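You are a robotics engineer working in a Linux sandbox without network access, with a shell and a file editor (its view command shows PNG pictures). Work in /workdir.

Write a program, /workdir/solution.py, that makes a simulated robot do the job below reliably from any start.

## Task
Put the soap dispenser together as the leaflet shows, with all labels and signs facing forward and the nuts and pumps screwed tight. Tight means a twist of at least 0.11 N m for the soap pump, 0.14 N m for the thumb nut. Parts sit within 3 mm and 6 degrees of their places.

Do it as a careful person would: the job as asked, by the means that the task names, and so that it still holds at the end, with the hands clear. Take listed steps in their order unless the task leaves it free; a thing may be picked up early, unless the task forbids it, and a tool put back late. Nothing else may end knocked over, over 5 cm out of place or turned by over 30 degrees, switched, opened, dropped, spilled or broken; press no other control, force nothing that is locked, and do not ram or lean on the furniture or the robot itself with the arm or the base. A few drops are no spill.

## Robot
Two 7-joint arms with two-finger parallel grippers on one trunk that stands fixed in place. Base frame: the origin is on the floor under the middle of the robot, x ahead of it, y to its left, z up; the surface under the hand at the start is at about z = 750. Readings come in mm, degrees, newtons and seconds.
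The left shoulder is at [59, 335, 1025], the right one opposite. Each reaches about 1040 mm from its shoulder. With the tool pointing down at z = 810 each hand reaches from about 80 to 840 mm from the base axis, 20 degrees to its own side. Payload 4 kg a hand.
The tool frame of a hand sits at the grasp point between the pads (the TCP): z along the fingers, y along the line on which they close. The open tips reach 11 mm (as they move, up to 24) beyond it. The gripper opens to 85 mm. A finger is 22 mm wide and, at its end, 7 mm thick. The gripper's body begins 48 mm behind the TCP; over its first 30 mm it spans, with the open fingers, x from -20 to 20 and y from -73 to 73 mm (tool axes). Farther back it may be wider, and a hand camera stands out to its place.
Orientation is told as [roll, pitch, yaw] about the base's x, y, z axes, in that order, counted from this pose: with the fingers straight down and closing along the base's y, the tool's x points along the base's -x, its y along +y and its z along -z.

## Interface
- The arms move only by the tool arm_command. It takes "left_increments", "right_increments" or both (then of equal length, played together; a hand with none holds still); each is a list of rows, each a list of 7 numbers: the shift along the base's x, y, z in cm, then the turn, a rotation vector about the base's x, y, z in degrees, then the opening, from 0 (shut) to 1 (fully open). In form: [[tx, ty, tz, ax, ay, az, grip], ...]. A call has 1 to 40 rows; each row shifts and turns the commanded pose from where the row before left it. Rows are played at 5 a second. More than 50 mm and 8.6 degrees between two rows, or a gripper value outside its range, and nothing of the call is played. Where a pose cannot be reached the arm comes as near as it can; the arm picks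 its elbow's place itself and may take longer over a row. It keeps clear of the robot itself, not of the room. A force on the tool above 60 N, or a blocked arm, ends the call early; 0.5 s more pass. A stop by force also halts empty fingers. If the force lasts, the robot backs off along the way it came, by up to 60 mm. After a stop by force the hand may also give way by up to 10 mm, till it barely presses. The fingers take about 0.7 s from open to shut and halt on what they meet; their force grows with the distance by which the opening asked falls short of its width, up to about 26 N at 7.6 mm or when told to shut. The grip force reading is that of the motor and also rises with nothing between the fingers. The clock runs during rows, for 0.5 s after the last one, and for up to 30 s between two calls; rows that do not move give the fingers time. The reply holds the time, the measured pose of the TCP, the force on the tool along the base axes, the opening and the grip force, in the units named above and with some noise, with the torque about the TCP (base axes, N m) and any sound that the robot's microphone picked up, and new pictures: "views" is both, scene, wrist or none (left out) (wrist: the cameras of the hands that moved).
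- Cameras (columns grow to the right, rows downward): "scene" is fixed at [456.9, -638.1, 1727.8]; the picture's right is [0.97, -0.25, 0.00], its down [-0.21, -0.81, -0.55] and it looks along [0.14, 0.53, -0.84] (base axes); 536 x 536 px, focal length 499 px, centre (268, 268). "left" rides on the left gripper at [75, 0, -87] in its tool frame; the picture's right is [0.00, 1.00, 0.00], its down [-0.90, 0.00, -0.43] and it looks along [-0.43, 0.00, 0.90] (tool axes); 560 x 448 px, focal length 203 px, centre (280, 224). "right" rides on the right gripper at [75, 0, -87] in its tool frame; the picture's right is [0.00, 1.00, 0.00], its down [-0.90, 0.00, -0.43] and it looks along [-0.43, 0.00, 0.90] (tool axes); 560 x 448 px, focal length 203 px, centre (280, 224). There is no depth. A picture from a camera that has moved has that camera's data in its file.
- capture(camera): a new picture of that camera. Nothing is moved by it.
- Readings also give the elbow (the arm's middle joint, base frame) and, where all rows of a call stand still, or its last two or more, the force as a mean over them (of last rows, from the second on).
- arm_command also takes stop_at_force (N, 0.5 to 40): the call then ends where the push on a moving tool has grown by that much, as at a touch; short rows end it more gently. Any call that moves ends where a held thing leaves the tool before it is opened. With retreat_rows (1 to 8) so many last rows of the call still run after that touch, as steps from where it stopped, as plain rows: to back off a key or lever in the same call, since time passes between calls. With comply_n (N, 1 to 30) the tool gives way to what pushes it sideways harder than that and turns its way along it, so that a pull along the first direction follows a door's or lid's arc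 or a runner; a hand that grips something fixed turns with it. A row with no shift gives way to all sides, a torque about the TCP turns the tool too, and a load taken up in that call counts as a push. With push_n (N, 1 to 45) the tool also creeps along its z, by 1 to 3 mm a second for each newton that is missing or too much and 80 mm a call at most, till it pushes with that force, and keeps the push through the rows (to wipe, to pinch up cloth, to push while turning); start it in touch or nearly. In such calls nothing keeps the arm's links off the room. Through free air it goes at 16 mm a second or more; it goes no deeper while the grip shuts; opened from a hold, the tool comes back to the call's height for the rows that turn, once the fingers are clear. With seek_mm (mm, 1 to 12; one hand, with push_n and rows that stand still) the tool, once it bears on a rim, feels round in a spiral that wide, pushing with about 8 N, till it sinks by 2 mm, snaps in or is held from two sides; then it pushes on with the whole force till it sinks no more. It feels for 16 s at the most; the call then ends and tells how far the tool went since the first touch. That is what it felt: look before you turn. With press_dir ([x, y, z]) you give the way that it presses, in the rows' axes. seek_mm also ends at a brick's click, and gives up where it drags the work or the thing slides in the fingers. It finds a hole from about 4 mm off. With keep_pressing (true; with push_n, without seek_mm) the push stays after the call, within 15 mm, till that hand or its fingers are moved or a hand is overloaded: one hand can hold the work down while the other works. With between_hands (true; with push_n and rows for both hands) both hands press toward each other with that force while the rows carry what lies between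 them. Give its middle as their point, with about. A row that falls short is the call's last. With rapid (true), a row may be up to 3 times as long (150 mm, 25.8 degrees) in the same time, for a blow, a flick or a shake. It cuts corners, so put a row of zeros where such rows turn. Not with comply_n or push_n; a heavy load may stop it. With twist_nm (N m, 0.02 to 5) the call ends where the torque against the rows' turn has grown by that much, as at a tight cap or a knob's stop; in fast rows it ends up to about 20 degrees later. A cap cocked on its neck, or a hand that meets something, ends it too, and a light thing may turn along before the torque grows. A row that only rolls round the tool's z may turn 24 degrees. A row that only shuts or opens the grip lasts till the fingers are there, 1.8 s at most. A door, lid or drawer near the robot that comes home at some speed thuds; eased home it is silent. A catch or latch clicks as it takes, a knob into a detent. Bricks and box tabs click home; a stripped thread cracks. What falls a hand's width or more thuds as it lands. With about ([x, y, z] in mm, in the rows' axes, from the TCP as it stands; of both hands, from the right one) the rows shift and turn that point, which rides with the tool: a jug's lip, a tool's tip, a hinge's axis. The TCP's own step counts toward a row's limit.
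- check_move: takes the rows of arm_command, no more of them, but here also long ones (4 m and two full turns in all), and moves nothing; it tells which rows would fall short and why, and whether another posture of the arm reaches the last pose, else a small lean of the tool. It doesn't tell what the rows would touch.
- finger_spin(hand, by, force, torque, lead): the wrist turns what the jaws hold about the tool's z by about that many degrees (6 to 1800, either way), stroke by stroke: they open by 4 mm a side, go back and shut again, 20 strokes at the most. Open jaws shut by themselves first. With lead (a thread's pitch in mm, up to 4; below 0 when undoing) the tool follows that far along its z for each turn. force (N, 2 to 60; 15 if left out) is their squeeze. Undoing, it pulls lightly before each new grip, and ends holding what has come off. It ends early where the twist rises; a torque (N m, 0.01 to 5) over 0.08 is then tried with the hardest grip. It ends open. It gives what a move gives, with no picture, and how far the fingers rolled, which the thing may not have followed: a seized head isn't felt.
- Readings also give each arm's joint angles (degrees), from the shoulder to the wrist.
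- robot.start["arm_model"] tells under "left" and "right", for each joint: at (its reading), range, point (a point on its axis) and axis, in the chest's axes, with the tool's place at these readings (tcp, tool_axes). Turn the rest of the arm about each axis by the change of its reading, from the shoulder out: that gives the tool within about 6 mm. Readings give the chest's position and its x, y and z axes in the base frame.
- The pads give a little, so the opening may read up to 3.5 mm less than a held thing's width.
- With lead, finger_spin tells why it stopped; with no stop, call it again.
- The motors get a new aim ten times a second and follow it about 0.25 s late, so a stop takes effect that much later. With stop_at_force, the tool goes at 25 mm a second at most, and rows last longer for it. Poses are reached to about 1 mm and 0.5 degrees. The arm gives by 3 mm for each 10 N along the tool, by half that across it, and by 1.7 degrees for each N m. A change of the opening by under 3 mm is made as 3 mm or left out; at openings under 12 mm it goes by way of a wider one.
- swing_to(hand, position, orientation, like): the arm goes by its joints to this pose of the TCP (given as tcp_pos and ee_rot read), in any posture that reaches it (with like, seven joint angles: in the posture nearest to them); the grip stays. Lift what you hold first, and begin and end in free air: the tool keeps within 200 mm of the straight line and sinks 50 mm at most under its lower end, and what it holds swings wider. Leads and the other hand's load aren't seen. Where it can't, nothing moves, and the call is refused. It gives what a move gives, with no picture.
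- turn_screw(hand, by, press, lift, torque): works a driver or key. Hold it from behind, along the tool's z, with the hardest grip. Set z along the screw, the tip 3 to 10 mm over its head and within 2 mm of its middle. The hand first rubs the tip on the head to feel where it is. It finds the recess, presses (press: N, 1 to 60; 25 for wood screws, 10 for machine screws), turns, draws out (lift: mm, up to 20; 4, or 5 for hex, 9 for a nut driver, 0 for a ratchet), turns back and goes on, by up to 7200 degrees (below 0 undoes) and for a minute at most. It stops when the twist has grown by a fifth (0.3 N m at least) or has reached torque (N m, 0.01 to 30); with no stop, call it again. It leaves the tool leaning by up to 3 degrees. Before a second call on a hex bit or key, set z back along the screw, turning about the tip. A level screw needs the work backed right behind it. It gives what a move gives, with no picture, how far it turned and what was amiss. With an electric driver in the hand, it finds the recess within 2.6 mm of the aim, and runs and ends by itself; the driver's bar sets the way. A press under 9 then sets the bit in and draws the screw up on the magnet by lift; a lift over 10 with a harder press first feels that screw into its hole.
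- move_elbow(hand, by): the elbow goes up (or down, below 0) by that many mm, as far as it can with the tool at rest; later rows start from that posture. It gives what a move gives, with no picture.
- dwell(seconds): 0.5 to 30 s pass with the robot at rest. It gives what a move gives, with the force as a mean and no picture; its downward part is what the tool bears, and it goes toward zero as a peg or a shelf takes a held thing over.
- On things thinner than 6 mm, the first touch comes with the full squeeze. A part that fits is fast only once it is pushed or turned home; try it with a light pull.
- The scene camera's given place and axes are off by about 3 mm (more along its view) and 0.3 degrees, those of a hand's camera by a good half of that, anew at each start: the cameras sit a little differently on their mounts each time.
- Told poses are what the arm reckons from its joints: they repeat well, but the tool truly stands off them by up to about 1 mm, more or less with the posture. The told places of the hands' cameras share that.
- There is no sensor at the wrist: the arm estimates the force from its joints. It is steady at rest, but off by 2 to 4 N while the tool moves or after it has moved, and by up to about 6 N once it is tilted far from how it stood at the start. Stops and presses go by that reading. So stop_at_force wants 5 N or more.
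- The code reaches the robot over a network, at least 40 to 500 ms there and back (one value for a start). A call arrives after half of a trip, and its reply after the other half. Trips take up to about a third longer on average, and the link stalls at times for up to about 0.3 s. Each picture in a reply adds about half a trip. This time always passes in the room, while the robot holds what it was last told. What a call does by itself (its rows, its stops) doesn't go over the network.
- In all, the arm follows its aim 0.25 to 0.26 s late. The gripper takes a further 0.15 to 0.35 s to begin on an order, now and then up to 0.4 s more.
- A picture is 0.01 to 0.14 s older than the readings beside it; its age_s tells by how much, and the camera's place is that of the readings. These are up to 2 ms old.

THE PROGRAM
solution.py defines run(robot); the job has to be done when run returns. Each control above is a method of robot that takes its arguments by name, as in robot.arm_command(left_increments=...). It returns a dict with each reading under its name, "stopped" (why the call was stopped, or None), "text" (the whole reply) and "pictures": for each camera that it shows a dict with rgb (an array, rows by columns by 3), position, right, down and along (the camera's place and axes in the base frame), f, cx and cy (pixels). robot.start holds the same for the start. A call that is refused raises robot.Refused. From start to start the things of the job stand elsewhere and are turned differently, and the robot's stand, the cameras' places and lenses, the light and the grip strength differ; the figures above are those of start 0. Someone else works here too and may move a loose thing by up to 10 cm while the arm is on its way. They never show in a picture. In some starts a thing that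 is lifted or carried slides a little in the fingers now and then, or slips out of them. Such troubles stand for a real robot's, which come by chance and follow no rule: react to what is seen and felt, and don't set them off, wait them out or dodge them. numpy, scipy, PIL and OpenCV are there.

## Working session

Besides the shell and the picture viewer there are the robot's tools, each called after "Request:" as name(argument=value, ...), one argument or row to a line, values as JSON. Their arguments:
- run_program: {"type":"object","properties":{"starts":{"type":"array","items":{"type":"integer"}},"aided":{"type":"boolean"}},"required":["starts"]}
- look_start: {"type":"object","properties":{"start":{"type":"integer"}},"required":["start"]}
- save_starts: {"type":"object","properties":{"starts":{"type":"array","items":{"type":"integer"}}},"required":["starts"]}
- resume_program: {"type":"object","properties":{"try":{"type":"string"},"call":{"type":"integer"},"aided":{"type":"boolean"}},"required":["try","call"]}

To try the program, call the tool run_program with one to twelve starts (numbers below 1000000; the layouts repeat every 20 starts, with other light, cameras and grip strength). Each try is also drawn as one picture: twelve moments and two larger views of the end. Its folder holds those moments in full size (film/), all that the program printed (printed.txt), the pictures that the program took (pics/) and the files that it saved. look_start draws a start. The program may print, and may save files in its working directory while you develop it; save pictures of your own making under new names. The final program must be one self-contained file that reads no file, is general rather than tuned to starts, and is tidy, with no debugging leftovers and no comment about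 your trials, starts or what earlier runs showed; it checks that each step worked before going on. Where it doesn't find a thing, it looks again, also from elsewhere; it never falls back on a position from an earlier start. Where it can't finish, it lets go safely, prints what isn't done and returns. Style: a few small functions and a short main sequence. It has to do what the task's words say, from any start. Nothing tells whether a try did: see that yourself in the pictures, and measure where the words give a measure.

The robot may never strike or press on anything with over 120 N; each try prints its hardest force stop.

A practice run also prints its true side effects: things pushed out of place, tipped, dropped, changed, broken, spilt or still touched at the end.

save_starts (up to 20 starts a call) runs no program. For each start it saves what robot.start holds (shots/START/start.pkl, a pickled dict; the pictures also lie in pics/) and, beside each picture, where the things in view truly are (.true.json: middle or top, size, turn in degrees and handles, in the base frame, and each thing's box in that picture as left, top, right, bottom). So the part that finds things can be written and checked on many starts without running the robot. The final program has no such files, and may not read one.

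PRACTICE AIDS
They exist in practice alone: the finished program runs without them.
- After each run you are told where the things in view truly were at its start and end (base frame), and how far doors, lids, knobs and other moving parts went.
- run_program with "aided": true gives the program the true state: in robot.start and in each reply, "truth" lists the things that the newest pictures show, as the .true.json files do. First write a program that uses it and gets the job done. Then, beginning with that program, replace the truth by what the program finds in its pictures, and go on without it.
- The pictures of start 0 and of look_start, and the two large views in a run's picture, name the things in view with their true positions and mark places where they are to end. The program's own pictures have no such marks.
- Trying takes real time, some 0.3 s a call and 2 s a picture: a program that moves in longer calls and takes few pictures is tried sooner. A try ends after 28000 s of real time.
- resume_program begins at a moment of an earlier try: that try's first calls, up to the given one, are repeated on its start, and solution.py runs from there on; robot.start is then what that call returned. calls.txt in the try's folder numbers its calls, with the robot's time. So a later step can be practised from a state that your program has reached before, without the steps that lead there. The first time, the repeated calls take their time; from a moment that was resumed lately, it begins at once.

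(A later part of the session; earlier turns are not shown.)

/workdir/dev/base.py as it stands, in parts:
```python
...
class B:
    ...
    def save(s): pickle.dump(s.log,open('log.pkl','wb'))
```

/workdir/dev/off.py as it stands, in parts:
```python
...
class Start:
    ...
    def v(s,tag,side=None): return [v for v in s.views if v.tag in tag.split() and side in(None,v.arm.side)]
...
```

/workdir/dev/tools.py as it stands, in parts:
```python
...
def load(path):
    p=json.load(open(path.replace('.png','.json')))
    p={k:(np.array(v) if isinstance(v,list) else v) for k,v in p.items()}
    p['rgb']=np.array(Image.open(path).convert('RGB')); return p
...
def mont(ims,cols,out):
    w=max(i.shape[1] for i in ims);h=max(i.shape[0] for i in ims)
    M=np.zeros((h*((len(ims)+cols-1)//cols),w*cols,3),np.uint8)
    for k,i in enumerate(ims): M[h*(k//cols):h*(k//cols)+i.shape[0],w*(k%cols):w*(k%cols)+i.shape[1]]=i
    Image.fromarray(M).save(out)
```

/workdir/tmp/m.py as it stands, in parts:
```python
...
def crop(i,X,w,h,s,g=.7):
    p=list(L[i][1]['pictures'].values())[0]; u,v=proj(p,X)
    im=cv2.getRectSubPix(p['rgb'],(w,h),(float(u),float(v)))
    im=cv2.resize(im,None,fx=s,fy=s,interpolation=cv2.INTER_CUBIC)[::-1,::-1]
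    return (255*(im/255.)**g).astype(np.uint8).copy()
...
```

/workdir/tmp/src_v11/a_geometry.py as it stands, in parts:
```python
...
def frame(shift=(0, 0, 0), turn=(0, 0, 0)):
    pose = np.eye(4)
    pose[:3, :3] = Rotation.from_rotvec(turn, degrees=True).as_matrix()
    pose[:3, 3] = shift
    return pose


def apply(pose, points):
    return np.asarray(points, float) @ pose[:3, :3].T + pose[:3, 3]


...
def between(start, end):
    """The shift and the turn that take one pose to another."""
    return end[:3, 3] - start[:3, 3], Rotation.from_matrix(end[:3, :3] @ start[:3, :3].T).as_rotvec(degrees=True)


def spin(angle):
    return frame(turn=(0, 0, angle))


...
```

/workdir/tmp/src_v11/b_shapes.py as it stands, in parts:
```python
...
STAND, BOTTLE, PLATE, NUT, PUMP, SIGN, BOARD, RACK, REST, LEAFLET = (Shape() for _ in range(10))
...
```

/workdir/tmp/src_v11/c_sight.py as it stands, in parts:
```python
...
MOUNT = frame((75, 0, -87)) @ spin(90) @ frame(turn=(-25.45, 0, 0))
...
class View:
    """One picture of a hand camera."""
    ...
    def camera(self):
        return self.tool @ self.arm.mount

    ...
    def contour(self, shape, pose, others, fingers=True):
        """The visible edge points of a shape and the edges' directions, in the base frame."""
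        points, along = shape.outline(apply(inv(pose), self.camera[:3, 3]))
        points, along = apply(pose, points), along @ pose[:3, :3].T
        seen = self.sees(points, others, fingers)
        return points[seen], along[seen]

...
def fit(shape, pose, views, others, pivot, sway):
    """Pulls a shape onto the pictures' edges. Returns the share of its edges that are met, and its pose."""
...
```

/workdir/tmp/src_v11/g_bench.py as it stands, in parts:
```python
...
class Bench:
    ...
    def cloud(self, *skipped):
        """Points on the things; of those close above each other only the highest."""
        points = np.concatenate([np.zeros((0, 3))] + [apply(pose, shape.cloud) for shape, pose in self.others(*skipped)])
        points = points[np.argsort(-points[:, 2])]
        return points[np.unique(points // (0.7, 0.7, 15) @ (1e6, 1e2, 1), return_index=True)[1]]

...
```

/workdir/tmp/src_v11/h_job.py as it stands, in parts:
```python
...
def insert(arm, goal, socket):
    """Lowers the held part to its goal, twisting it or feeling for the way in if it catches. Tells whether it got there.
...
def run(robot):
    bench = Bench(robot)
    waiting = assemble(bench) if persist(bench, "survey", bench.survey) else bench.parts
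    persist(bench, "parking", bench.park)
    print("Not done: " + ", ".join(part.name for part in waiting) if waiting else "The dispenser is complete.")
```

Request:
run_program(
  starts=[1000,1001,1002,1003,1004,1005,1006,1007,1008,1009,1010,1011],
)

```text
start 1000: the program ran to its end; ended at 2011 s after 798 calls; force stops 0; side effects: none; picture: runs/064_start1000/film.png
truly, at the start (base frame, mm): dispenser stand middle [540.0, -50.0, 817.0], turned -131.0 degrees; shampoo refill middle [605.0, 151.0, 825.0], turned -177.0 degrees; shampoo sign middle [530.0, 220.0, 772.0], turned -90.0 degrees; conditioner refill middle [645.0, 298.0, 825.0], turned -95.0 degrees; conditioner sign middle [530.0, 148.0, 772.0], turned -90.0 degrees; body wash refill middle [665.0, 220.0, 825.0], turned -87.0 degrees; body wash sign middle [530.0, 292.0, 772.0], turned -90.0 degrees; lock plate middle [720.0, -95.0, 774.0], turned -90.0 degrees; soap pump middle [640.0, -319.0, 842.0], turned -90.0 degrees; soap pump middle [640.0, -389.0, 842.0], turned -90.0 degrees; soap pump middle [639.0, -459.0, 842.0], turned -90.0 degrees; thumb nut middle [700.0, -515.0, 761.0], turned 26.0 degrees; thumb nut middle [575.0, -324.0, 765.0], turned 157.0 degrees; refill board middle [605.0, 220.0, 758.0], turned -90.0 degrees
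truly, at the end (base frame, mm): dispenser stand middle [540.0, -50.0, 817.0], turned -131.0 degrees; shampoo refill middle [597.0, -7.0, 829.0], turned -132.0 degrees; shampoo sign middle [559.0, 26.0, 776.0], turned -131.0 degrees; conditioner refill middle [551.0, -60.0, 829.0], turned -132.0 degrees; conditioner sign middle [513.0, -27.0, 776.0], turned -131.0 degrees; body wash refill middle [505.0, -113.0, 829.0], turned -132.0 degrees; body wash sign middle [467.0, -80.0, 776.0], turned -131.0 degrees; lock plate middle [552.0, -61.0, 872.0], turned -131.0 degrees; soap pump middle [545.0, -55.0, 855.0], turned -130.0 degrees; soap pump middle [499.0, -108.0, 855.0], turned -129.0 degrees; thumb nut middle [469.0, -154.0, 883.0], turned -78.0 degrees; pump board middle [608.0, -389.0, 809.0], turned -90.0 degrees
The dispenser is complete.

start 1001: the program ran to its end; ended at 1955 s after 763 calls; force stops 0; side effects: none; picture: runs/064_start1001/film.png
truly, at the start (base frame, mm): dispenser stand middle [470.0, -117.0, 817.0], turned 92.0 degrees; shampoo refill middle [533.0, 130.0, 825.0], turned -83.0 degrees; shampoo sign middle [427.0, 207.0, 772.0], turned -89.0 degrees; conditioner refill middle [541.0, 287.0, 825.0], turned -94.0 degrees; conditioner sign middle [428.0, 135.0, 772.0], turned -89.0 degrees; body wash refill middle [562.0, 209.0, 825.0], turned -86.0 degrees; body wash sign middle [426.0, 279.0, 772.0], turned -89.0 degrees; lock plate middle [600.0, -83.0, 774.0], turned -83.0 degrees; soap pump middle [543.0, -345.0, 842.0], turned -99.0 degrees; soap pump middle [533.0, -414.0, 842.0], turned -99.0 degrees; soap pump middle [522.0, -483.0, 842.0], turned -99.0 degrees; thumb nut middle [582.0, -524.0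, 765.0], turned 60.0 degrees; thumb nut middle [417.0, -482.0, 765.0], turned 130.0 degrees; refill board middle [502.0, 208.0, 758.0], turned -89.0 degrees; plate rest middle [600.0, -83.0, 760.0], turned -83.0 degrees; pump board middle [501.0, -409.0, 809.0], turned -99.0 degrees
truly, at the end (base frame, mm): dispenser stand middle [470.0, -115.0, 817.0], turned 92.0 degrees; shampoo refill middle [457.0, -186.0, 829.0], turned 91.0 degrees; shampoo sign middle [508.0, -184.0, 776.0], turned 92.0 degrees; conditioner refill middle [455.0, -116.0, 829.0], turned 91.0 degrees; conditioner sign middle [506.0, -113.0, 776.0], turned 92.0 degrees; body wash refill middle [452.0, -46.0, 829.0], turned 90.0 degrees; body wash sign middle [503.0, -44.0, 776.0], turned 92.0 degrees; lock plate middle [455.0, -116.0, 872.0], turned -88.0 degrees; soap pump middle [460.0, -45.0, 855.0], turned 92.0 degrees; soap pump middle [465.0, -185.0, 855.0], turned 93.0 degrees; soap pump middle [463.0, -116.0, 855.0], turned 92.0 degrees; thumb nut middle [451.0, 9.0, 883.0], turned -129.0 degrees; thumb nut middle [459.0, -241.0, 883.0], turned 161.0 degrees; pump board middle [501.0, -409.0, 809.0], turned -99.0 degrees
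The dispenser is complete.

start 1002: the program ran to its end; ended at 2110 s after 843 calls; force stops 0; side effects: none; picture: runs/064_start1002/film.png
truly, at the start (base frame, mm): dispenser stand middle [407.0, -11.0, 817.0], turned -103.0 degrees; shampoo refill middle [484.0, 214.0, 825.0], turned 97.0 degrees; shampoo sign middle [380.0, 320.0, 772.0], turned -90.0 degrees; conditioner refill middle [495.0, 398.0, 825.0], turned -95.0 degrees; conditioner sign middle [380.0, 248.0, 772.0], turned -90.0 degrees; body wash refill middle [633.0, 275.0, 774.0], turned -18.0 degrees; body wash sign middle [380.0, 392.0, 772.0], turned -90.0 degrees; lock plate middle [549.0, -5.0, 774.0], turned -96.0 degrees; soap pump middle [508.0, -251.0, 842.0], turned -92.0 degrees; soap pump middle [506.0, -321.0, 842.0], turned -92.0 degrees; soap pump middle [504.0, -391.0, 842.0], turned -92.0 degrees; thumb nut middle [305.0, -388.0, 757.0], turned -42.0 degrees; thumb nut middle [565.0, -267.0, 765.0], turned -156.0 degrees; refill board middle [455.0, 320.0, 758.0], turned -90.0 degrees; pump board middle [474.0, -320.0, 809.0], turned -92.0 degrees; plate rest middle [549.0, -5.0, 760.0], turned -96.0 degrees
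truly, at the end (base frame, mm): dispenser stand middle [407.0, -11.0, 817.0], turned -102.0 degrees; shampoo refill middle [437.0, 55.0, 829.0], turned -104.0 degrees; shampoo sign middle [387.0, 65.0, 776.0], turned -102.0 degrees; conditioner refill middle [422.0, -14.0, 829.0], turned -104.0 degrees; conditioner sign middle [372.0, -2.0, 776.0], turned -102.0 degrees; body wash refill middle [407.0, -82.0, 829.0], turned -104.0 degrees; body wash sign middle [357.0, -71.0, 776.0], turned -103.0 degrees; lock plate middle [422.0, -13.0, 872.0], turned -102.0 degrees; soap pump middle [399.0, -81.0, 855.0], turned -101.0 degrees; thumb nut middle [395.0, -136.0, 883.0], turned -46.0 degrees; pump board middle [474.0, -320.0, 809.0], turned -92.0 degrees; refill board middle [455.0, 320.0, 758.0], turned -90.0 degrees
The dispenser is complete.

start 1003: the program ran to its end; ended at 2269 s after 903 calls; force stops 0; side effects: none; picture: runs/064_start1003/film.png
truly, at the start (base frame, mm): dispenser stand middle [377.0, -69.0, 817.0], turned -123.0 degrees; shampoo refill middle [435.0, 199.0, 825.0], turned 74.0 degrees; shampoo sign middle [380.0, 220.0, 772.0], turned -90.0 degrees; conditioner refill middle [495.0, 298.0, 825.0], turned -95.0 degrees; conditioner sign middle [380.0, 148.0, 772.0], turned -90.0 degrees; body wash refill middle [515.0, 220.0, 825.0], turned -87.0 degrees; body wash sign middle [380.0, 292.0, 772.0], turned -90.0 degrees; lock plate middle [565.0, -89.0, 774.0], turned -87.0 degrees; soap pump middle [508.0, -306.0, 842.0], turned -96.0 degrees; soap pump middle [501.0, -375.0, 842.0], turned -96.0 degrees; soap pump middle [495.0, -445.0, 842.0], turned -96.0 degrees; thumb nut middle [369.0, -470.0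, 765.0], turned -142.0 degrees; thumb nut middle [346.0, -393.0, 757.0], turned -119.0 degrees; pump board middle [470.0, -372.0, 809.0], turned -96.0 degrees; refill board middle [455.0, 220.0, 758.0], turned -90.0 degrees; plate rest middle [565.0, -89.0, 760.0], turned -87.0 degrees
truly, at the end (base frame, mm): dispenser stand middle [377.0, -68.0, 817.0], turned -123.0 degrees; shampoo refill middle [428.0, -18.0, 829.0], turned -125.0 degrees; shampoo sign middle [386.0, 10.0, 776.0], turned -123.0 degrees; conditioner refill middle [390.0, -76.0, 829.0], turned -125.0 degrees; conditioner sign middle [347.0, -48.0, 776.0], turned -123.0 degrees; body wash refill middle [351.0, -135.0, 829.0], turned -125.0 degrees; body wash sign middle [308.0, -106.0, 776.0], turned -123.0 degrees; lock plate middle [390.0, -77.0, 872.0], turned -123.0 degrees; soap pump middle [421.0, -14.0, 855.0], turned -123.0 degrees; soap pump middle [383.0, -72.0, 855.0], turned -123.0 degrees; soap pump middle [345.0, -130.0, 855.0], turned -124.0 degrees; thumb nut middle [458.0, 28.0, 883.0], turned -95.0 degrees; thumb nut middle [321.0, -181.0, 883.0], turned -73.0 degrees; pump board middle [470.0, -372.0, 809.0], turned -96.0 degrees
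The dispenser is complete.

start 1004: the program ran to its end; ended at 2276 s after 809 calls; force stops 0; side effects: none; picture: runs/064_start1004/film.png
truly, at the start (base frame, mm): dispenser stand middle [430.0, 54.0, 817.0], turned -112.0 degrees; shampoo refill middle [560.0, 167.0, 779.0], turned -177.0 degrees; shampoo sign middle [430.0, 370.0, 772.0], turned -90.0 degrees; conditioner refill middle [545.0, 448.0, 825.0], turned -95.0 degrees; conditioner sign middle [430.0, 298.0, 772.0], turned -90.0 degrees; body wash refill middle [565.0, 370.0, 825.0], turned -87.0 degrees; body wash sign middle [430.0, 442.0, 772.0], turned -90.0 degrees; lock plate middle [634.0, 59.0, 774.0], turned -90.0 degrees; soap pump middle [459.0, -161.0, 842.0], turned -90.0 degrees; soap pump middle [458.0, -231.0, 842.0], turned -90.0 degrees; soap pump middle [458.0, -301.0, 842.0], turned -90.0 degrees; thumb nut middle [456.0, -370.0, 757.0], turned 76.0 degrees; thumb nut middle [408.0, -369.0, 757.0], turned 0.0 degrees; pump board middle [426.0, -231.0, 809.0], turned -90.0 degrees; refill board middle [505.0, 370.0, 758.0], turned -90.0 degrees; plate rest middle [634.0, 59.0, 760.0], turned -90.0 degrees
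truly, at the end (base frame, mm): dispenser stand middle [429.0, 55.0, 817.0], turned -113.0 degrees; shampoo refill middle [470.0, 114.0, 829.0], turned -114.0 degrees; shampoo sign middle [423.0, 134.0, 776.0], turned -112.0 degrees; conditioner refill middle [443.0, 50.0, 829.0], turned -114.0 degrees; conditioner sign middle [396.0, 69.0, 776.0], turned -112.0 degrees; body wash refill middle [416.0, -15.0, 829.0], turned -114.0 degrees; body wash sign middle [370.0, 5.0, 776.0], turned -113.0 degrees; lock plate middle [443.0, 49.0, 872.0], turned -113.0 degrees; soap pump middle [463.0, 117.0, 855.0], turned -112.0 degrees; soap pump middle [409.0, -12.0, 855.0], turned -113.0 degrees; soap pump middle [436.0, 53.0, 855.0], turned -112.0 degrees; thumb nut middle [492.0, 165.0, 883.0], turned -47.0 degrees; thumb nut middle [395.0, -66.0, 883.0], turned 146.0 degrees; refill board middle [505.0, 370.0, 758.0], turned -90.0 degrees; pump board middle [426.0, -231.0, 809.0], turned -90.0 degrees
The dispenser is complete.

start 1005: the program ran to its end; ended at 2250 s after 792 calls; force stops 0; side effects: none; picture: runs/064_start1005/film.png
truly, at the start (base frame, mm): dispenser stand middle [449.0, -37.0, 817.0], turned -81.0 degrees; shampoo refill middle [474.0, 162.0, 825.0], turned 81.0 degrees; shampoo sign middle [430.0, 270.0, 772.0], turned -90.0 degrees; conditioner refill middle [545.0, 348.0, 825.0], turned -95.0 degrees; conditioner sign middle [430.0, 198.0, 772.0], turned -90.0 degrees; body wash refill middle [565.0, 270.0, 825.0], turned -87.0 degrees; body wash sign middle [430.0, 342.0, 772.0], turned -90.0 degrees; lock plate middle [616.0, -18.0, 774.0], turned -80.0 degrees; soap pump middle [526.0, -306.0, 842.0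], turned -82.0 degrees; soap pump middle [536.0, -375.0, 842.0], turned -82.0 degrees; soap pump middle [546.0, -445.0, 842.0], turned -82.0 degrees; thumb nut middle [440.0, -473.0, 765.0], turned 37.0 degrees; thumb nut middle [500.0, -238.0, 757.0], turned -119.0 degrees; refill board middle [505.0, 270.0, 758.0], turned -90.0 degrees; pump board middle [504.0, -380.0, 809.0], turned -82.0 degrees; plate rest middle [616.0, -18.0, 760.0], turned -80.0 degrees
truly, at the end (base frame, mm): dispenser stand middle [450.0, -37.0, 817.0], turned -81.0 degrees; shampoo refill middle [454.0, 35.0, 829.0], turned -82.0 degrees; shampoo sign middle [404.0, 27.0, 776.0], turned -81.0 degrees; conditioner refill middle [465.0, -34.0, 829.0], turned -82.0 degrees; conditioner sign middle [415.0, -42.0, 776.0], turned -81.0 degrees; body wash refill middle [476.0, -103.0, 829.0], turned -82.0 degrees; body wash sign middle [425.0, -112.0, 776.0], turned -81.0 degrees; lock plate middle [464.0, -35.0, 872.0], turned -81.0 degrees; soap pump middle [446.0, 34.0, 855.0], turned -81.0 degrees; soap pump middle [457.0, -36.0, 855.0], turned -81.0 degrees; soap pump middle [468.0, -105.0, 855.0], turned -81.0 degrees; thumb nut middle [445.0, 89.0, 883.0], turned 124.0 degrees; thumb nut middle [484.0, -158.0, 883.0], turned -136.0 degrees; pump board middle [504.0, -380.0, 809.0], turned -82.0 degrees; refill board middle [505.0, 270.0, 758.0], turned -90.0 degrees
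The dispenser is complete.

start 1006: the program ran to its end; ended at 2264 s after 871 calls; force stops 0; side effects: none; picture: runs/064_start1006/film.png
truly, at the start (base frame, mm): dispenser stand middle [427.0, -35.0, 817.0], turned -135.0 degrees; shampoo refill middle [543.0, 128.0, 774.0], turned 178.0 degrees; shampoo sign middle [430.0, 320.0, 772.0], turned -90.0 degrees; conditioner refill middle [545.0, 398.0, 825.0], turned -95.0 degrees; conditioner sign middle [430.0, 248.0, 772.0], turned -90.0 degrees; body wash refill middle [565.0, 320.0, 825.0], turned -87.0 degrees; body wash sign middle [430.0, 392.0, 772.0], turned -90.0 degrees; lock plate middle [628.0, -22.0, 774.0], turned -92.0 degrees; soap pump middle [530.0, -237.0, 842.0], turned -89.0 degrees; soap pump middle [532.0, -307.0, 842.0], turned -89.0 degrees; soap pump middle [533.0, -377.0, 842.0], turned -89.0 degrees; thumb nut middle [614.0, -331.0, 757.0], turned 27.0 degrees; thumb nut middle [631.0, -262.0, 757.0], turned 38.0 degrees; refill board middle [505.0, 320.0, 758.0], turned -90.0 degrees; pump board middle [500.0, -308.0, 809.0], turned -89.0 degrees
truly, at the end (base frame, mm): dispenser stand middle [427.0, -35.0, 817.0], turned -135.0 degrees; shampoo refill middle [487.0, 4.0, 829.0], turned -136.0 degrees; shampoo sign middle [451.0, 41.0, 776.0], turned -135.0 degrees; conditioner refill middle [438.0, -46.0, 829.0], turned -136.0 degrees; conditioner sign middle [401.0, -10.0, 776.0], turned -134.0 degrees; body wash refill middle [389.0, -95.0, 829.0], turned -136.0 degrees; body wash sign middle [352.0, -59.0, 776.0], turned -135.0 degrees; lock plate middle [439.0, -45.0, 872.0], turned -134.0 degrees; soap pump middle [481.0, 10.0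, 855.0], turned -134.0 degrees; soap pump middle [432.0, -40.0, 855.0], turned -134.0 degrees; soap pump middle [383.0, -90.0, 855.0], turned -133.0 degrees; thumb nut middle [350.0, -134.0, 883.0], turned 65.0 degrees; thumb nut middle [526.0, 43.0, 883.0], turned 70.0 degrees; pump board middle [500.0, -307.0, 809.0], turned -89.0 degrees; refill board middle [505.0, 321.0, 758.0], turned -90.0 degrees
The dispenser is complete.

start 1007: the program ran to its end; ended at 3201 s after 1204 calls; force stops 0; side effects: none; picture: runs/064_start1007/film.png
truly, at the start (base frame, mm): dispenser stand middle [406.0, -62.0, 817.0], turned 96.0 degrees; shampoo refill middle [471.0, 170.0, 825.0], turned -169.0 degrees; shampoo sign middle [330.0, 270.0, 772.0], turned -90.0 degrees; conditioner refill middle [445.0, 348.0, 825.0], turned -95.0 degrees; conditioner sign middle [330.0, 198.0, 772.0], turned -90.0 degrees; body wash refill middle [465.0, 270.0, 825.0], turned -87.0 degrees; body wash sign middle [330.0, 342.0, 772.0], turned -90.0 degrees; lock plate middle [520.0, -45.0, 774.0], turned -90.0 degrees; soap pump middle [469.0, -295.0, 842.0], turned -80.0 degrees; soap pump middle [482.0, -364.0, 842.0], turned -80.0 degrees; soap pump middle [494.0, -432.0, 842.0], turned -80.0 degrees; thumb nut middle [404.0, -360.0, 765.0], turned 137.0 degrees; thumb nut middle [414.0, -470.0, 765.0], turned 156.0 degrees; refill board middle [405.0, 270.0, 758.0], turned -90.0 degrees; plate rest middle [520.0, -45.0, 760.0], turned -90.0 degrees; pump board middle [450.0, -369.0, 809.0], turned -80.0 degrees
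truly, at the end (base frame, mm): dispenser stand middle [405.0, -62.0, 817.0], turned 96.0 degrees; shampoo refill middle [397.0, -133.0, 829.0], turned 94.0 degrees; shampoo sign middle [448.0, -127.0, 776.0], turned 96.0 degrees; conditioner refill middle [390.0, -63.0, 829.0], turned 94.0 degrees; conditioner sign middle [441.0, -58.0, 776.0], turned 96.0 degrees; body wash refill middle [383.0, 7.0, 829.0], turned 94.0 degrees; body wash sign middle [435.0, 12.0, 776.0], turned 96.0 degrees; lock plate middle [389.0, -63.0, 872.0], turned -84.0 degrees; soap pump middle [405.0, -132.0, 855.0], turned 97.0 degrees; soap pump middle [391.0, 7.0, 855.0], turned 96.0 degrees; soap pump middle [398.0, -63.0, 855.0], turned 92.0 degrees; thumb nut middle [378.0, 61.0, 883.0], turned -49.0 degrees; thumb nut middle [402.0, -187.0, 883.0], turned -167.0 degrees; pump board middle [450.0, -369.0, 809.0], turned -80.0 degrees; refill board middle [403.0, 269.0, 758.0], turned -90.0 degrees
shampoo refill: it slipped out of the fingers
shampoo refill: something is in the way
shampoo refill: something is in the way
shampoo refill: it slipped out of the fingers
body wash sign: it slipped out of the fingers
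body wash sign: it slipped out of the fingers
The dispenser is complete.

start 1008: the program ran to its end; ended at 2338 s after 905 calls; force stops 0; side effects: none; picture: runs/064_start1008/film.png
truly, at the start (base frame, mm): dispenser stand middle [453.0, -29.0, 817.0], turned 100.0 degrees; shampoo refill middle [585.0, 193.0, 825.0], turned 130.0 degrees; shampoo sign middle [430.0, 270.0, 772.0], turned -90.0 degrees; conditioner refill middle [545.0, 348.0, 825.0], turned -95.0 degrees; conditioner sign middle [430.0, 198.0, 772.0], turned -90.0 degrees; body wash refill middle [565.0, 270.0, 825.0], turned -87.0 degrees; body wash sign middle [430.0, 342.0, 772.0], turned -90.0 degrees; lock plate middle [605.0, -13.0, 774.0], turned -77.0 degrees; soap pump middle [565.0, -295.0, 842.0], turned -103.0 degrees; soap pump middle [549.0, -364.0, 842.0], turned -103.0 degrees; soap pump middle [533.0, -432.0, 842.0], turned -103.0 degrees; thumb nut middle [447.0, -294.0, 765.0], turned -6.0 degrees; thumb nut middle [410.0, -421.0, 765.0], turned 3.0 degrees; refill board middle [505.0, 270.0, 758.0], turned -90.0 degrees; plate rest middle [605.0, -13.0, 760.0], turned -77.0 degrees; pump board middle [518.0, -356.0, 809.0], turned -103.0 degrees
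truly, at the end (base frame, mm): dispenser stand middle [452.0, -28.0, 817.0], turned 99.0 degrees; shampoo refill middle [448.0, -99.0, 829.0], turned 98.0 degrees; shampoo sign middle [499.0, -91.0, 776.0], turned 99.0 degrees; conditioner refill middle [437.0, -30.0, 829.0], turned 98.0 degrees; conditioner sign middle [488.0, -22.0, 776.0], turned 99.0 degrees; body wash refill middle [426.0, 39.0, 829.0], turned 98.0 degrees; body wash sign middle [476.0, 47.0, 776.0], turned 99.0 degrees; lock plate middle [437.0, -30.0, 872.0], turned -81.0 degrees; soap pump middle [456.0, -98.0, 855.0], turned 98.0 degrees; soap pump middle [434.0, 40.0, 855.0], turned 100.0 degrees; soap pump middle [445.0, -29.0, 855.0], turned 100.0 degrees; thumb nut middle [417.0, 93.0, 883.0], turned 40.0 degrees; thumb nut middle [457.0, -154.0, 883.0], turned 45.0 degrees; pump board middle [518.0, -356.0, 809.0], turned -103.0 degrees; refill board middle [505.0, 270.0, 758.0], turned -90.0 degrees
The dispenser is complete.

start 1009: the program ran to its end; ended at 2182 s after 806 calls; force stops 0; side effects: none; picture: runs/064_start1009/film.png
truly, at the start (base frame, mm): dispenser stand middle [488.0, -113.0, 817.0], turned 61.0 degrees; shampoo refill middle [541.0, 178.0, 825.0], turned 117.0 degrees; shampoo sign middle [480.0, 170.0, 772.0], turned -90.0 degrees; conditioner refill middle [717.0, 132.0, 817.0], turned 87.0 degrees; conditioner sign middle [480.0, 98.0, 772.0], turned -90.0 degrees; body wash refill middle [615.0, 170.0, 825.0], turned -87.0 degrees; body wash sign middle [480.0, 242.0, 772.0], turned -90.0 degrees; lock plate middle [660.0, -141.0, 774.0], turned -90.0 degrees; soap pump middle [622.0, -355.0, 842.0], turned -95.0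 degrees; soap pump middle [617.0, -425.0, 842.0], turned -95.0 degrees; soap pump middle [611.0, -495.0, 842.0], turned -95.0 degrees; thumb nut middle [447.0, -340.0, 757.0], turned 10.0 degrees; thumb nut middle [450.0, -414.0, 757.0], turned -53.0 degrees; refill board middle [555.0, 170.0, 758.0], turned -90.0 degrees
truly, at the end (base frame, mm): dispenser stand middle [487.0, -111.0, 817.0], turned 61.0 degrees; shampoo refill middle [440.0, -165.0, 829.0], turned 59.0 degrees; shampoo sign middle [485.0, -190.0, 776.0], turned 61.0 degrees; conditioner refill middle [474.0, -104.0, 829.0], turned 60.0 degrees; conditioner sign middle [519.0, -129.0, 776.0], turned 61.0 degrees; body wash refill middle [508.0, -43.0, 829.0], turned 59.0 degrees; body wash sign middle [552.0, -68.0, 776.0], turned 60.0 degrees; lock plate middle [474.0, -104.0, 872.0], turned -119.0 degrees; soap pump middle [447.0, -169.0, 855.0], turned 62.0 degrees; soap pump middle [481.0, -108.0, 855.0], turned 63.0 degrees; thumb nut middle [413.0, -213.0, 883.0], turned 11.0 degrees; pump board middle [585.0, -423.0, 809.0], turned -95.0 degrees
The dispenser is complete.

start 1010: the program ran to its end; ended at 2226 s after 867 calls; force stops 0; side effects: none; picture: runs/064_start1010/film.png
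truly, at the start (base frame, mm): dispenser stand middle [388.0, -97.0, 817.0], turned -89.0 degrees; shampoo refill middle [447.0, 132.0, 825.0], turned -164.0 degrees; shampoo sign middle [380.0, 220.0, 772.0], turned -90.0 degrees; conditioner refill middle [495.0, 298.0, 825.0], turned -95.0 degrees; conditioner sign middle [380.0, 148.0, 772.0], turned -90.0 degrees; body wash refill middle [515.0, 220.0, 825.0], turned -87.0 degrees; body wash sign middle [380.0, 292.0, 772.0], turned -90.0 degrees; lock plate middle [539.0, -58.0, 774.0], turned -91.0 degrees; soap pump middle [487.0, -335.0, 842.0], turned -90.0 degrees; soap pump middle [487.0, -405.0, 842.0], turned -90.0 degrees; soap pump middle [487.0, -475.0, 842.0], turned -90.0 degrees; thumb nut middle [510.0, -285.0, 762.0], turned 179.0 degrees; thumb nut middle [357.0, -281.0, 761.0], turned -173.0 degrees; pump board middle [455.0, -405.0, 809.0], turned -90.0 degrees; refill board middle [455.0, 220.0, 758.0], turned -90.0 degrees; dispenser leaflet middle [751.0, -161.0, 883.0], turned -90.0 degrees
truly, at the end (base frame, mm): dispenser stand middle [387.0, -97.0, 817.0], turned -89.0 degrees; shampoo refill middle [401.0, -27.0, 829.0], turned -90.0 degrees; shampoo sign middle [350.0, -27.0, 776.0], turned -89.0 degrees; conditioner refill middle [402.0, -97.0, 829.0], turned -90.0 degrees; conditioner sign middle [351.0, -98.0, 776.0], turned -89.0 degrees; body wash refill middle [403.0, -167.0, 829.0], turned -90.0 degrees; body wash sign middle [352.0, -168.0, 776.0], turned -89.0 degrees; lock plate middle [401.0, -96.0, 872.0], turned -89.0 degrees; soap pump middle [394.0, -97.0, 855.0], turned -88.0 degrees; soap pump middle [393.0, -27.0, 855.0], turned -89.0 degrees; soap pump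 middle [395.0, -167.0, 855.0], turned -88.0 degrees; thumb nut middle [400.0, 28.0, 883.0], turned 32.0 degrees; thumb nut middle [404.0, -222.0, 883.0], turned -82.0 degrees; pump board middle [455.0, -405.0, 809.0], turned -90.0 degrees
The dispenser is complete.

start 1011: the program ran to its end; ended at 2068 s after 808 calls; force stops 0; side effects: none; picture: runs/064_start1011/film.png
truly, at the start (base frame, mm): dispenser stand middle [330.0, -76.0, 817.0], turned -138.0 degrees; shampoo refill middle [392.0, 215.0, 825.0], turned 68.0 degrees; shampoo sign middle [330.0, 220.0, 772.0], turned -90.0 degrees; conditioner refill middle [445.0, 298.0, 825.0], turned -95.0 degrees; conditioner sign middle [330.0, 148.0, 772.0], turned -90.0 degrees; body wash refill middle [465.0, 220.0, 825.0], turned -87.0 degrees; body wash sign middle [330.0, 292.0, 772.0], turned -90.0 degrees; lock plate middle [520.0, -95.0, 774.0], turned -90.0 degrees; soap pump middle [477.0, -322.0, 842.0], turned -103.0 degrees; soap pump middle [462.0, -391.0, 842.0], turned -103.0 degrees; soap pump middle [446.0, -459.0, 842.0], turned -103.0 degrees; thumb nut middle [276.0, -298.0, 757.0], turned -115.0 degrees; thumb nut middle [423.0, -316.0, 765.0], turned -93.0 degrees; refill board middle [405.0, 220.0, 758.0], turned -90.0 degrees; pump board middle [431.0, -384.0, 809.0], turned -103.0 degrees; plate rest middle [520.0, -95.0, 760.0], turned -90.0 degrees
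truly, at the end (base frame, mm): dispenser stand middle [330.0, -76.0, 817.0], turned -138.0 degrees; shampoo refill middle [392.0, -40.0, 829.0], turned -140.0 degrees; shampoo sign middle [358.0, -2.0, 776.0], turned -138.0 degrees; conditioner refill middle [340.0, -87.0, 829.0], turned -140.0 degrees; conditioner sign middle [305.0, -49.0, 776.0], turned -138.0 degrees; body wash refill middle [287.0, -134.0, 829.0], turned -139.0 degrees; body wash sign middle [254.0, -95.0, 776.0], turned -138.0 degrees; lock plate middle [340.0, -87.0, 872.0], turned -138.0 degrees; soap pump middle [386.0, -34.0, 855.0], turned -138.0 degrees; soap pump middle [334.0, -81.0, 855.0], turned -138.0 degrees; soap pump middle [282.0, -128.0, 855.0], turned -138.0 degrees; thumb nut middle [433.0, -4.0, 883.0], turned 4.0 degrees; thumb nut middle [246.0, -170.0, 883.0], turned -152.0 degrees; pump board middle [431.0, -384.0, 809.0], turned -103.0 degrees
The dispenser is complete.
```

```bash
cd /workdir; ls runs/064_start1007 runs/064_start1007/film; python3 -c "
from PIL import Image
print(Image.open('runs/064_start1007/film.png').size)
import glob
for f in sorted(glob.glob('runs/064_start1007/film/*')): print(f[-25:],Image.open(f).size if f.endswith('png') else '')"; ls runs/064_start1007/pics | tail -4; head -3 runs/064_start1007/calls.txt | cut -c1-200
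```

```text
runs/064_start1007:
calls.txt
film
film.png
pics
printed.txt
solution.py

runs/064_start1007/film:
00_0s.png
01_75s.png
02_173s.png
03_305s.png
04_483s.png
05_786s.png
06_1077s.png
07_1401s.png
08_1732s.png
09_2130s.png
10_2627s.png
11_3201s.png
(1280, 1000)
_start1007/film/00_0s.png (640, 400)
start1007/film/01_75s.png (640, 400)
tart1007/film/02_173s.png (640, 400)
tart1007/film/03_305s.png (640, 400)
tart1007/film/04_483s.png (640, 400)
tart1007/film/05_786s.png (640, 400)
art1007/film/06_1077s.png (640, 400)
art1007/film/07_1401s.png (640, 400)
art1007/film/08_1732s.png (640, 400)
art1007/film/09_2130s.png (640, 400)
art1007/film/10_2627s.png (640, 400)
art1007/film/11_3201s.png (640, 400)
996_left.json
996_left.png
998_left.json
998_left.png
1 6.6 s swing_to
2 12.0 s arm_command
3 12.7 s swing_to
```

View /workdir/runs/064_start1007/film.png

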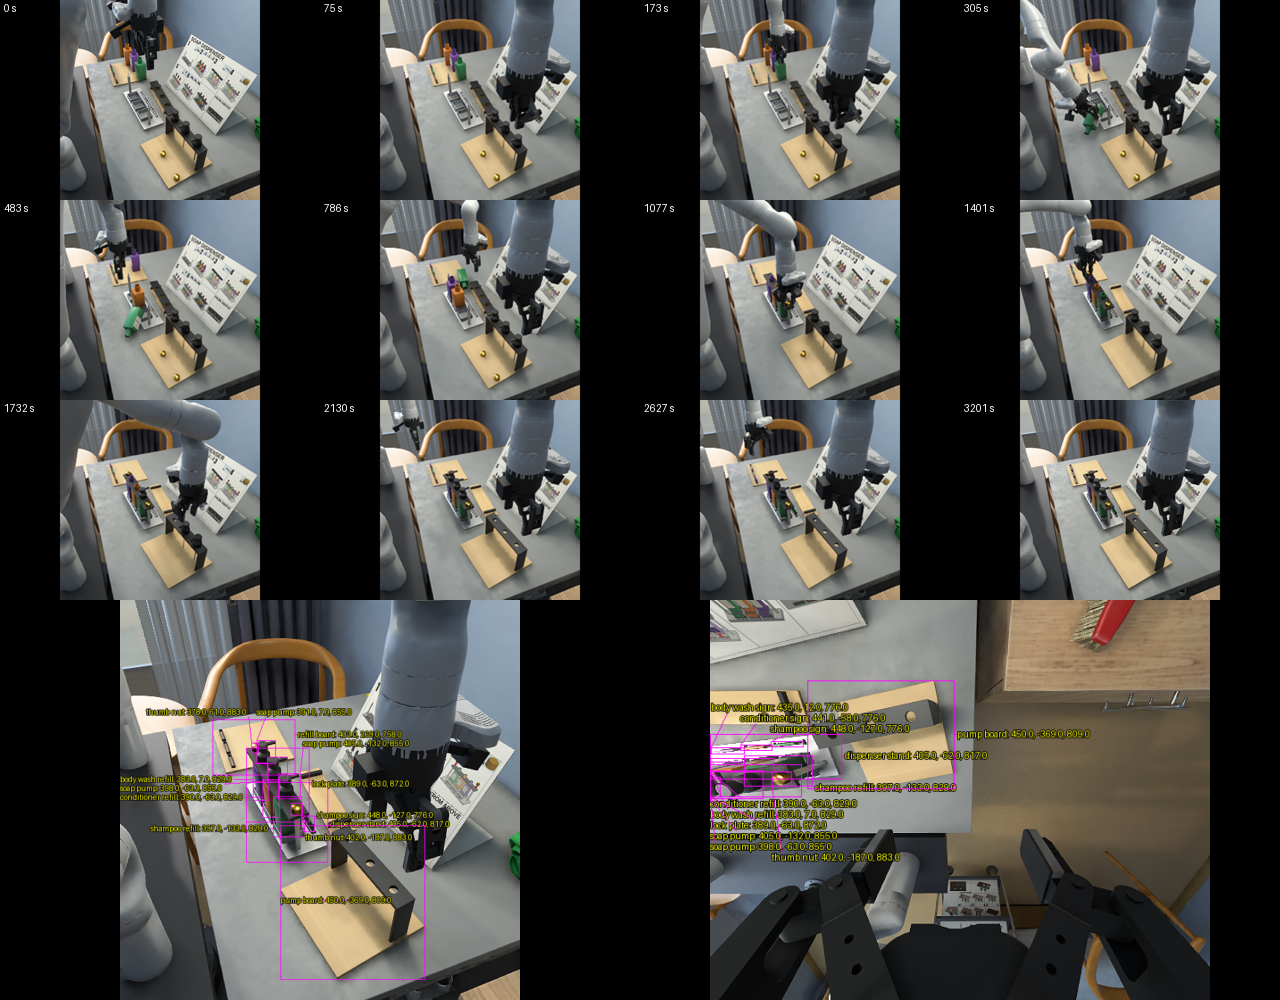

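```bash
cd /workdir; cat runs/064_start1007/pics/998_left.json | head -c 600; echo; cat > tmp/end.py <<'E'
import sys,glob,json,numpy as np,cv2
from PIL import Image
def pic(f):
    j=json.load(open(f[:-4]+'.json')); return j,np.array(Image.open(f).convert('RGB'))
def front(run,x,y,yaw,last=4):
    a=np.radians(yaw); ex=np.array([np.cos(a),np.sin(a),0]); fr=np.array([np.sin(a),-np.cos(a),0]); c=np.array([x,y,750.])
    F=sorted(glob.glob(f'runs/{run}/pics/*.png'),key=lambda f:int(f.split('/')[-1].split('_')[0]))[-last:]
    def score(f):
        j=json.load(open(f[:-4]+'.json')); d=np.array(j['position'])-(c+35*fr+[0,0,25]); return d@fr/np.linalg.norm(d)
    j,im=pic(max(F,key=score)); R=np.array([j['right'],j['down'],j['along']]); p=np.array(j['position'])
    # virtual camera at the same place, looking at the stand's front, upright
    t=c+[0,0,75]+10*fr; z=(t-p)/np.linalg.norm(t-p); r=ex-z*(ex@z); r/=np.linalg.norm(r); V=np.array([r,np.cross(z,r),z]); f=np.linalg.norm(t-p)*1.3
    K=np.array([[j['f'],0,j['cx']],[0,j['f'],j['cy']],[0,0,1]]); Kv=np.array([[f,0,230],[0,f,150],[0,0,1]])
    o=cv2.warpPerspective(im,K@R@V.T@np.linalg.inv(Kv),(460,300),flags=cv2.WARP_INVERSE_MAP|cv2.INTER_CUBIC)
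    o=(255*(o/255)**.75).astype(np.uint8); cv2.putText(o,run[-4:],(4,18),0,.6,(255,255,0),2); return o
S=eval(sys.argv[2]); I=[front(f'{sys.argv[1]}_start{s}',*v) for s,v in S.items()]
while len(I)%3: I.append(I[0]*0)
Image.fromarray(np.vstack([np.hstack(I[k:k+3]) for k in range(0,len(I),3)])).save('tmp/a.png')
E
python3 tmp/end.py 064 "{1000:(540,-50,-131),1001:(470,-115,92),1002:(407,-11,-102),1003:(377,-68,-123),1004:(429,55,-113),1005:(450,-37,-81),1006:(427,-35,-135),1007:(405,-62,96),1008:(452,-28,99),1009:(487,-111,61),1010:(387,-97,-89),1011:(330,-76,-138)}"
```

```text
{"position": [154.2, 251.2, 1063.9], "right": [0.2904, 0.9569, -0.0009], "down": [0.8655, -0.2622, 0.4269], "along": [0.4082, -0.1248, -0.9043], "f": 202.9, "cx": 280.0, "cy": 224.0, "age_s": 0.083}
```

View /workdir/tmp/a.png

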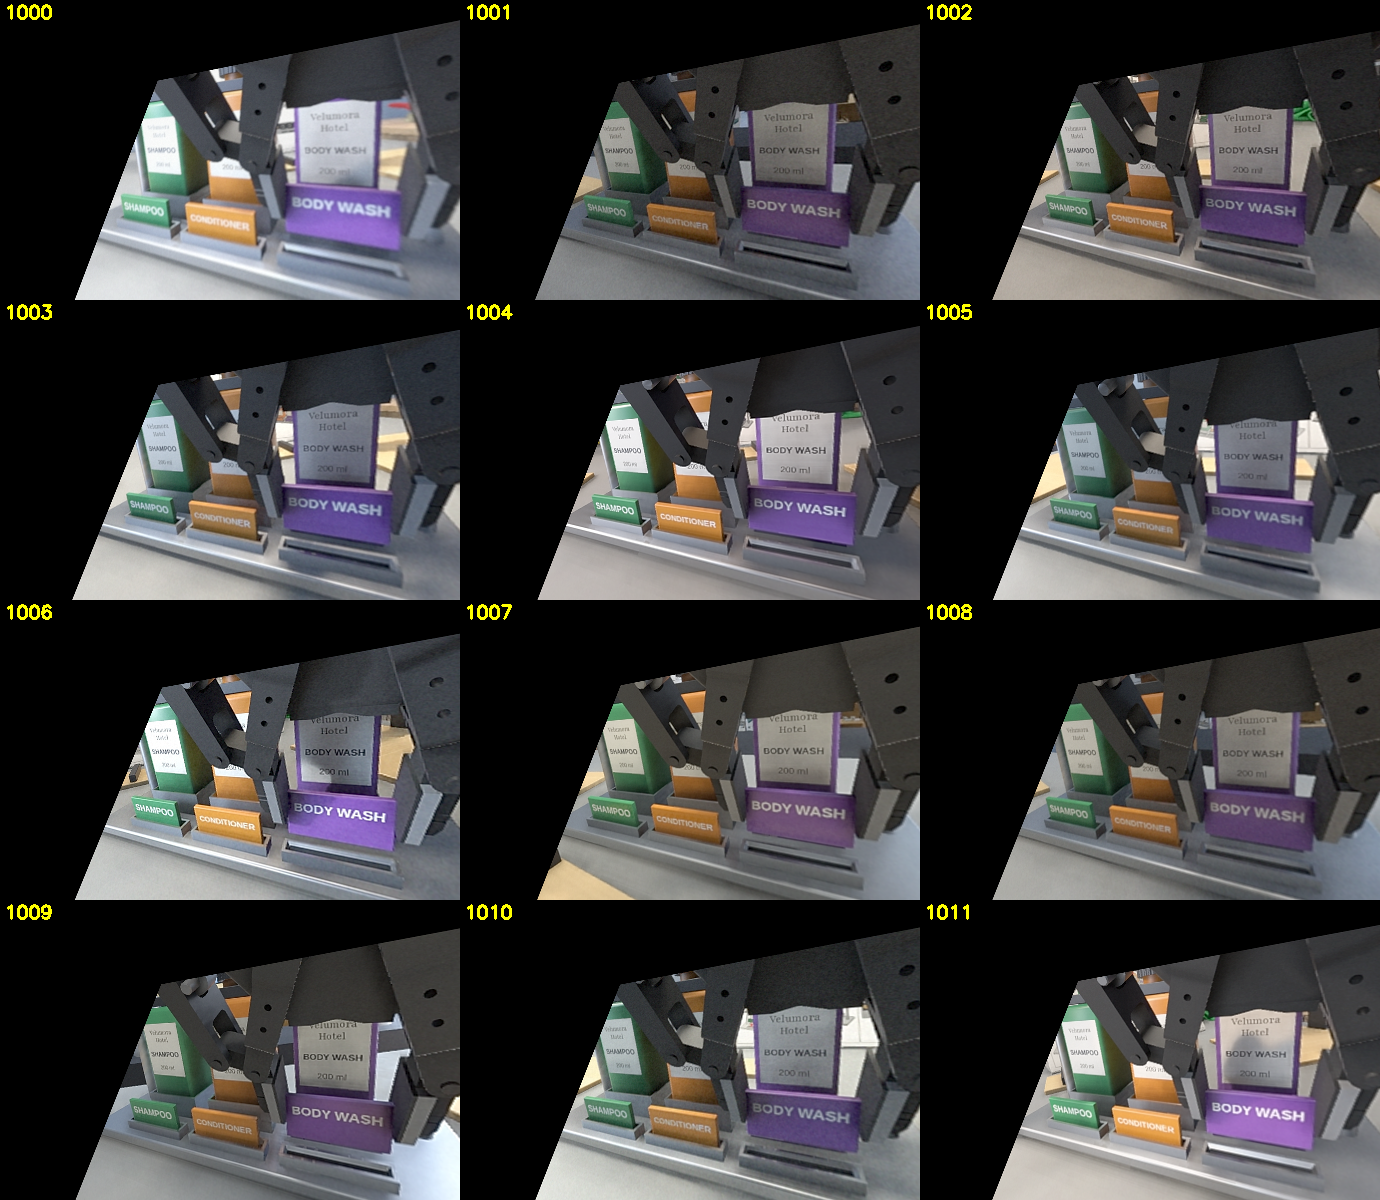

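```bash
cd /workdir; cat > tmp/end2.py <<'E'
import sys,glob,json,numpy as np,cv2
sys.path.insert(0,'dev')
from rp import *
def tops(run,x,y,yaw,last=22):
    S=frame((x,y,750))@spin(yaw); F=sorted(glob.glob(f'runs/{run}/pics/*.png'),key=lambda f:int(f.split('/')[-1].split('_')[0]))[-last:]
    V=[]
    for f in F:
        j=json.load(open(f[:-4]+'.json')); j['rgb']=np.array(Image.open(f).convert('RGB')); cam=np.eye(4); cam[:3,:3]=np.array([j['right'],j['down'],j['along']]).T; cam[:3,3]=j['position']
        V.append(View(types.SimpleNamespace(tool=cam@inv(MOUNT),gap=85,mount=MOUNT),j))
    parts=[(NUT,S@frame((k*125,16,126))) for k in(-1,1)]+[(PUMP,S@frame((k*70,16,132))) for k in(-1,0,1)]
    fixed=[(STAND,S),(PLATE,S@frame((0,16,118)))]+[(BOTTLE,S@frame((k*70,16,12))) for k in(-1,0,1)]
    out=[]; text=run[-4:]
    for shape,pose in parts:
        o=fixed+[p for p in parts if p[1] is not pose]
        W=sorted(V,key=lambda v:-len(v.contour(shape,pose,o)[0])/norm(v.camera[:3,3]-pose[:3,3])**1.5)[:4]
        q,p=fit(shape,pose,W,o,pose,(3,3,3,.01,.01,8)); d=between(frame(),inv(pose)@p); text+=' | q%.2f z%+.1f'%(q,d[0][2])+(' y%+.0f'%d[1][2])*(shape is PUMP)
        out.append(crop(W[0],apply(pose,shape.cloud[shape.cloud[:,2]>=0]),(270,220),14,.6,False,None,run[-4:]))
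    print(text); return out
I=sum((tops(f'{sys.argv[1]}_start{s}',*v) for s,v in eval(sys.argv[2]).items()),[]); mont(I,5)
E
OMP_NUM_THREADS=1 python3 tmp/end2.py 064 "{1000:(540,-50,-131),1002:(407,-11,-102),1009:(487,-111,61),1007:(405,-62,96)}"
```

```text
1000 | q0.44 z+3.0 | q0.55 z-3.1 | q0.61 z-2.5 y-0 | q0.59 z+0.0 y+1 | q0.55 z-0.5 y+2
1002 | q0.75 z-0.9 | q0.75 z+1.4 | q0.51 z+0.4 y-0 | q0.53 z+2.0 y+1 | q0.58 z+1.2 y-0
1009 | q0.73 z-3.2 | q0.68 z-3.9 | q0.66 z-3.8 y+1 | q0.39 z-2.0 y+2 | q0.41 z-0.6 y+0
1007 | q0.80 z+0.1 | q0.70 z-0.5 | q0.56 z-0.6 y+2 | q0.65 z-0.8 y-3 | q0.66 z-0.0 y-0
```

View /workdir/tmp/a.png

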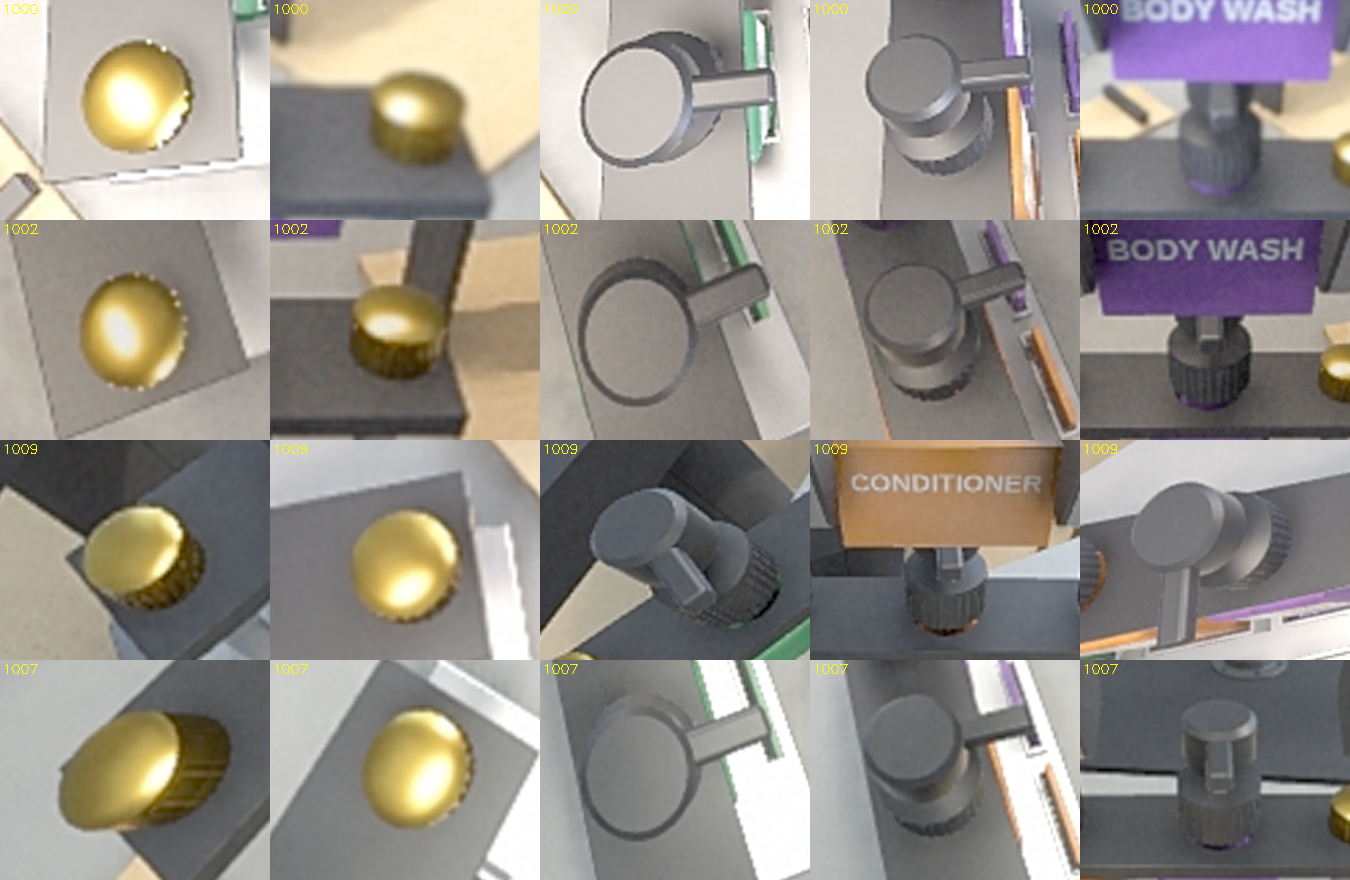

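```bash
cd /workdir; cmp solution.py tmp/solution_v11.py && echo same; cat tmp/c6.py; python3 tmp/c6.py $(ls runs | grep "^061") 2>&1 | tail -30
```

```text
same
import pickle,re,sys,numpy as np
for run in sys.argv[1:]:
    L=pickle.load(open(f'/workdir/runs/{run}/looks.pkl','rb'))['looks']; H={}
    for l in L:
        for t in l['truth']:
            if 'nut' in t['name'] and 881<t['centre'][2]<891 and not (l['held'] and 'nut' in l['held']):
                k=next((k for k in H if np.hypot(*(np.subtract(k,t['centre'][:2])))<20),tuple(t['centre'][:2])); h=H.setdefault(k,[])
                if not h or h[-1][1:]!=(t['centre'][2],t['yaw']): h.append((l['n'],t['centre'][2],t['yaw']))
    for k,h in H.items(): print(run,' '.join('%d:z%d y%d'%x for x in h[:7]),'=> past %d'%((h[0][2]-h[-1][2])%360))
061_start103 212:z889 y-91 307:z883 y-118 428:z883 y-117 => past 26
061_start103 333:z889 y-86 428:z883 y-97 => past 11
061_start104 217:z889 y145 310:z883 y136 427:z883 y137 => past 8
061_start104 336:z889 y101 427:z883 y88 => past 13
061_start105 204:z889 y93 301:z883 y78 => past 15
061_start105 366:z889 y-149 457:z883 y-159 => past 10
061_start106 250:z889 y83 345:z883 y72 => past 11
061_start106 371:z889 y73 466:z883 y63 => past 10
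061_start108 219:z889 y58 310:z883 y44 => past 14
061_start108 338:z889 y47 433:z883 y30 => past 17
061_start109 247:z889 y-40 338:z883 y-52 459:z883 y-51 => past 11
061_start109 364:z889 y25 459:z883 y17 => past 8
061_start111 201:z889 y18 294:z883 y7 => past 11
061_start111 320:z889 y-142 415:z883 y-152 => past 10
061_start122 241:z889 y-11 336:z883 y-20 => past 9
061_start122 362:z889 y-34 453:z883 y-45 => past 11
061_start133 208:z889 y0 301:z883 y-9 => past 9
061_start133 327:z889 y169 418:z883 y160 841:z883 y161 => past 8
061_start134 215:z889 y-34 310:z883 y-43 427:z883 y-46 => past 12
061_start134 336:z889 y-172 427:z883 y-180 => past 8
061_start141 214:z889 y177 305:z883 y162 => past 15
061_start141 331:z889 y-103 428:z883 y-115 => past 12
```

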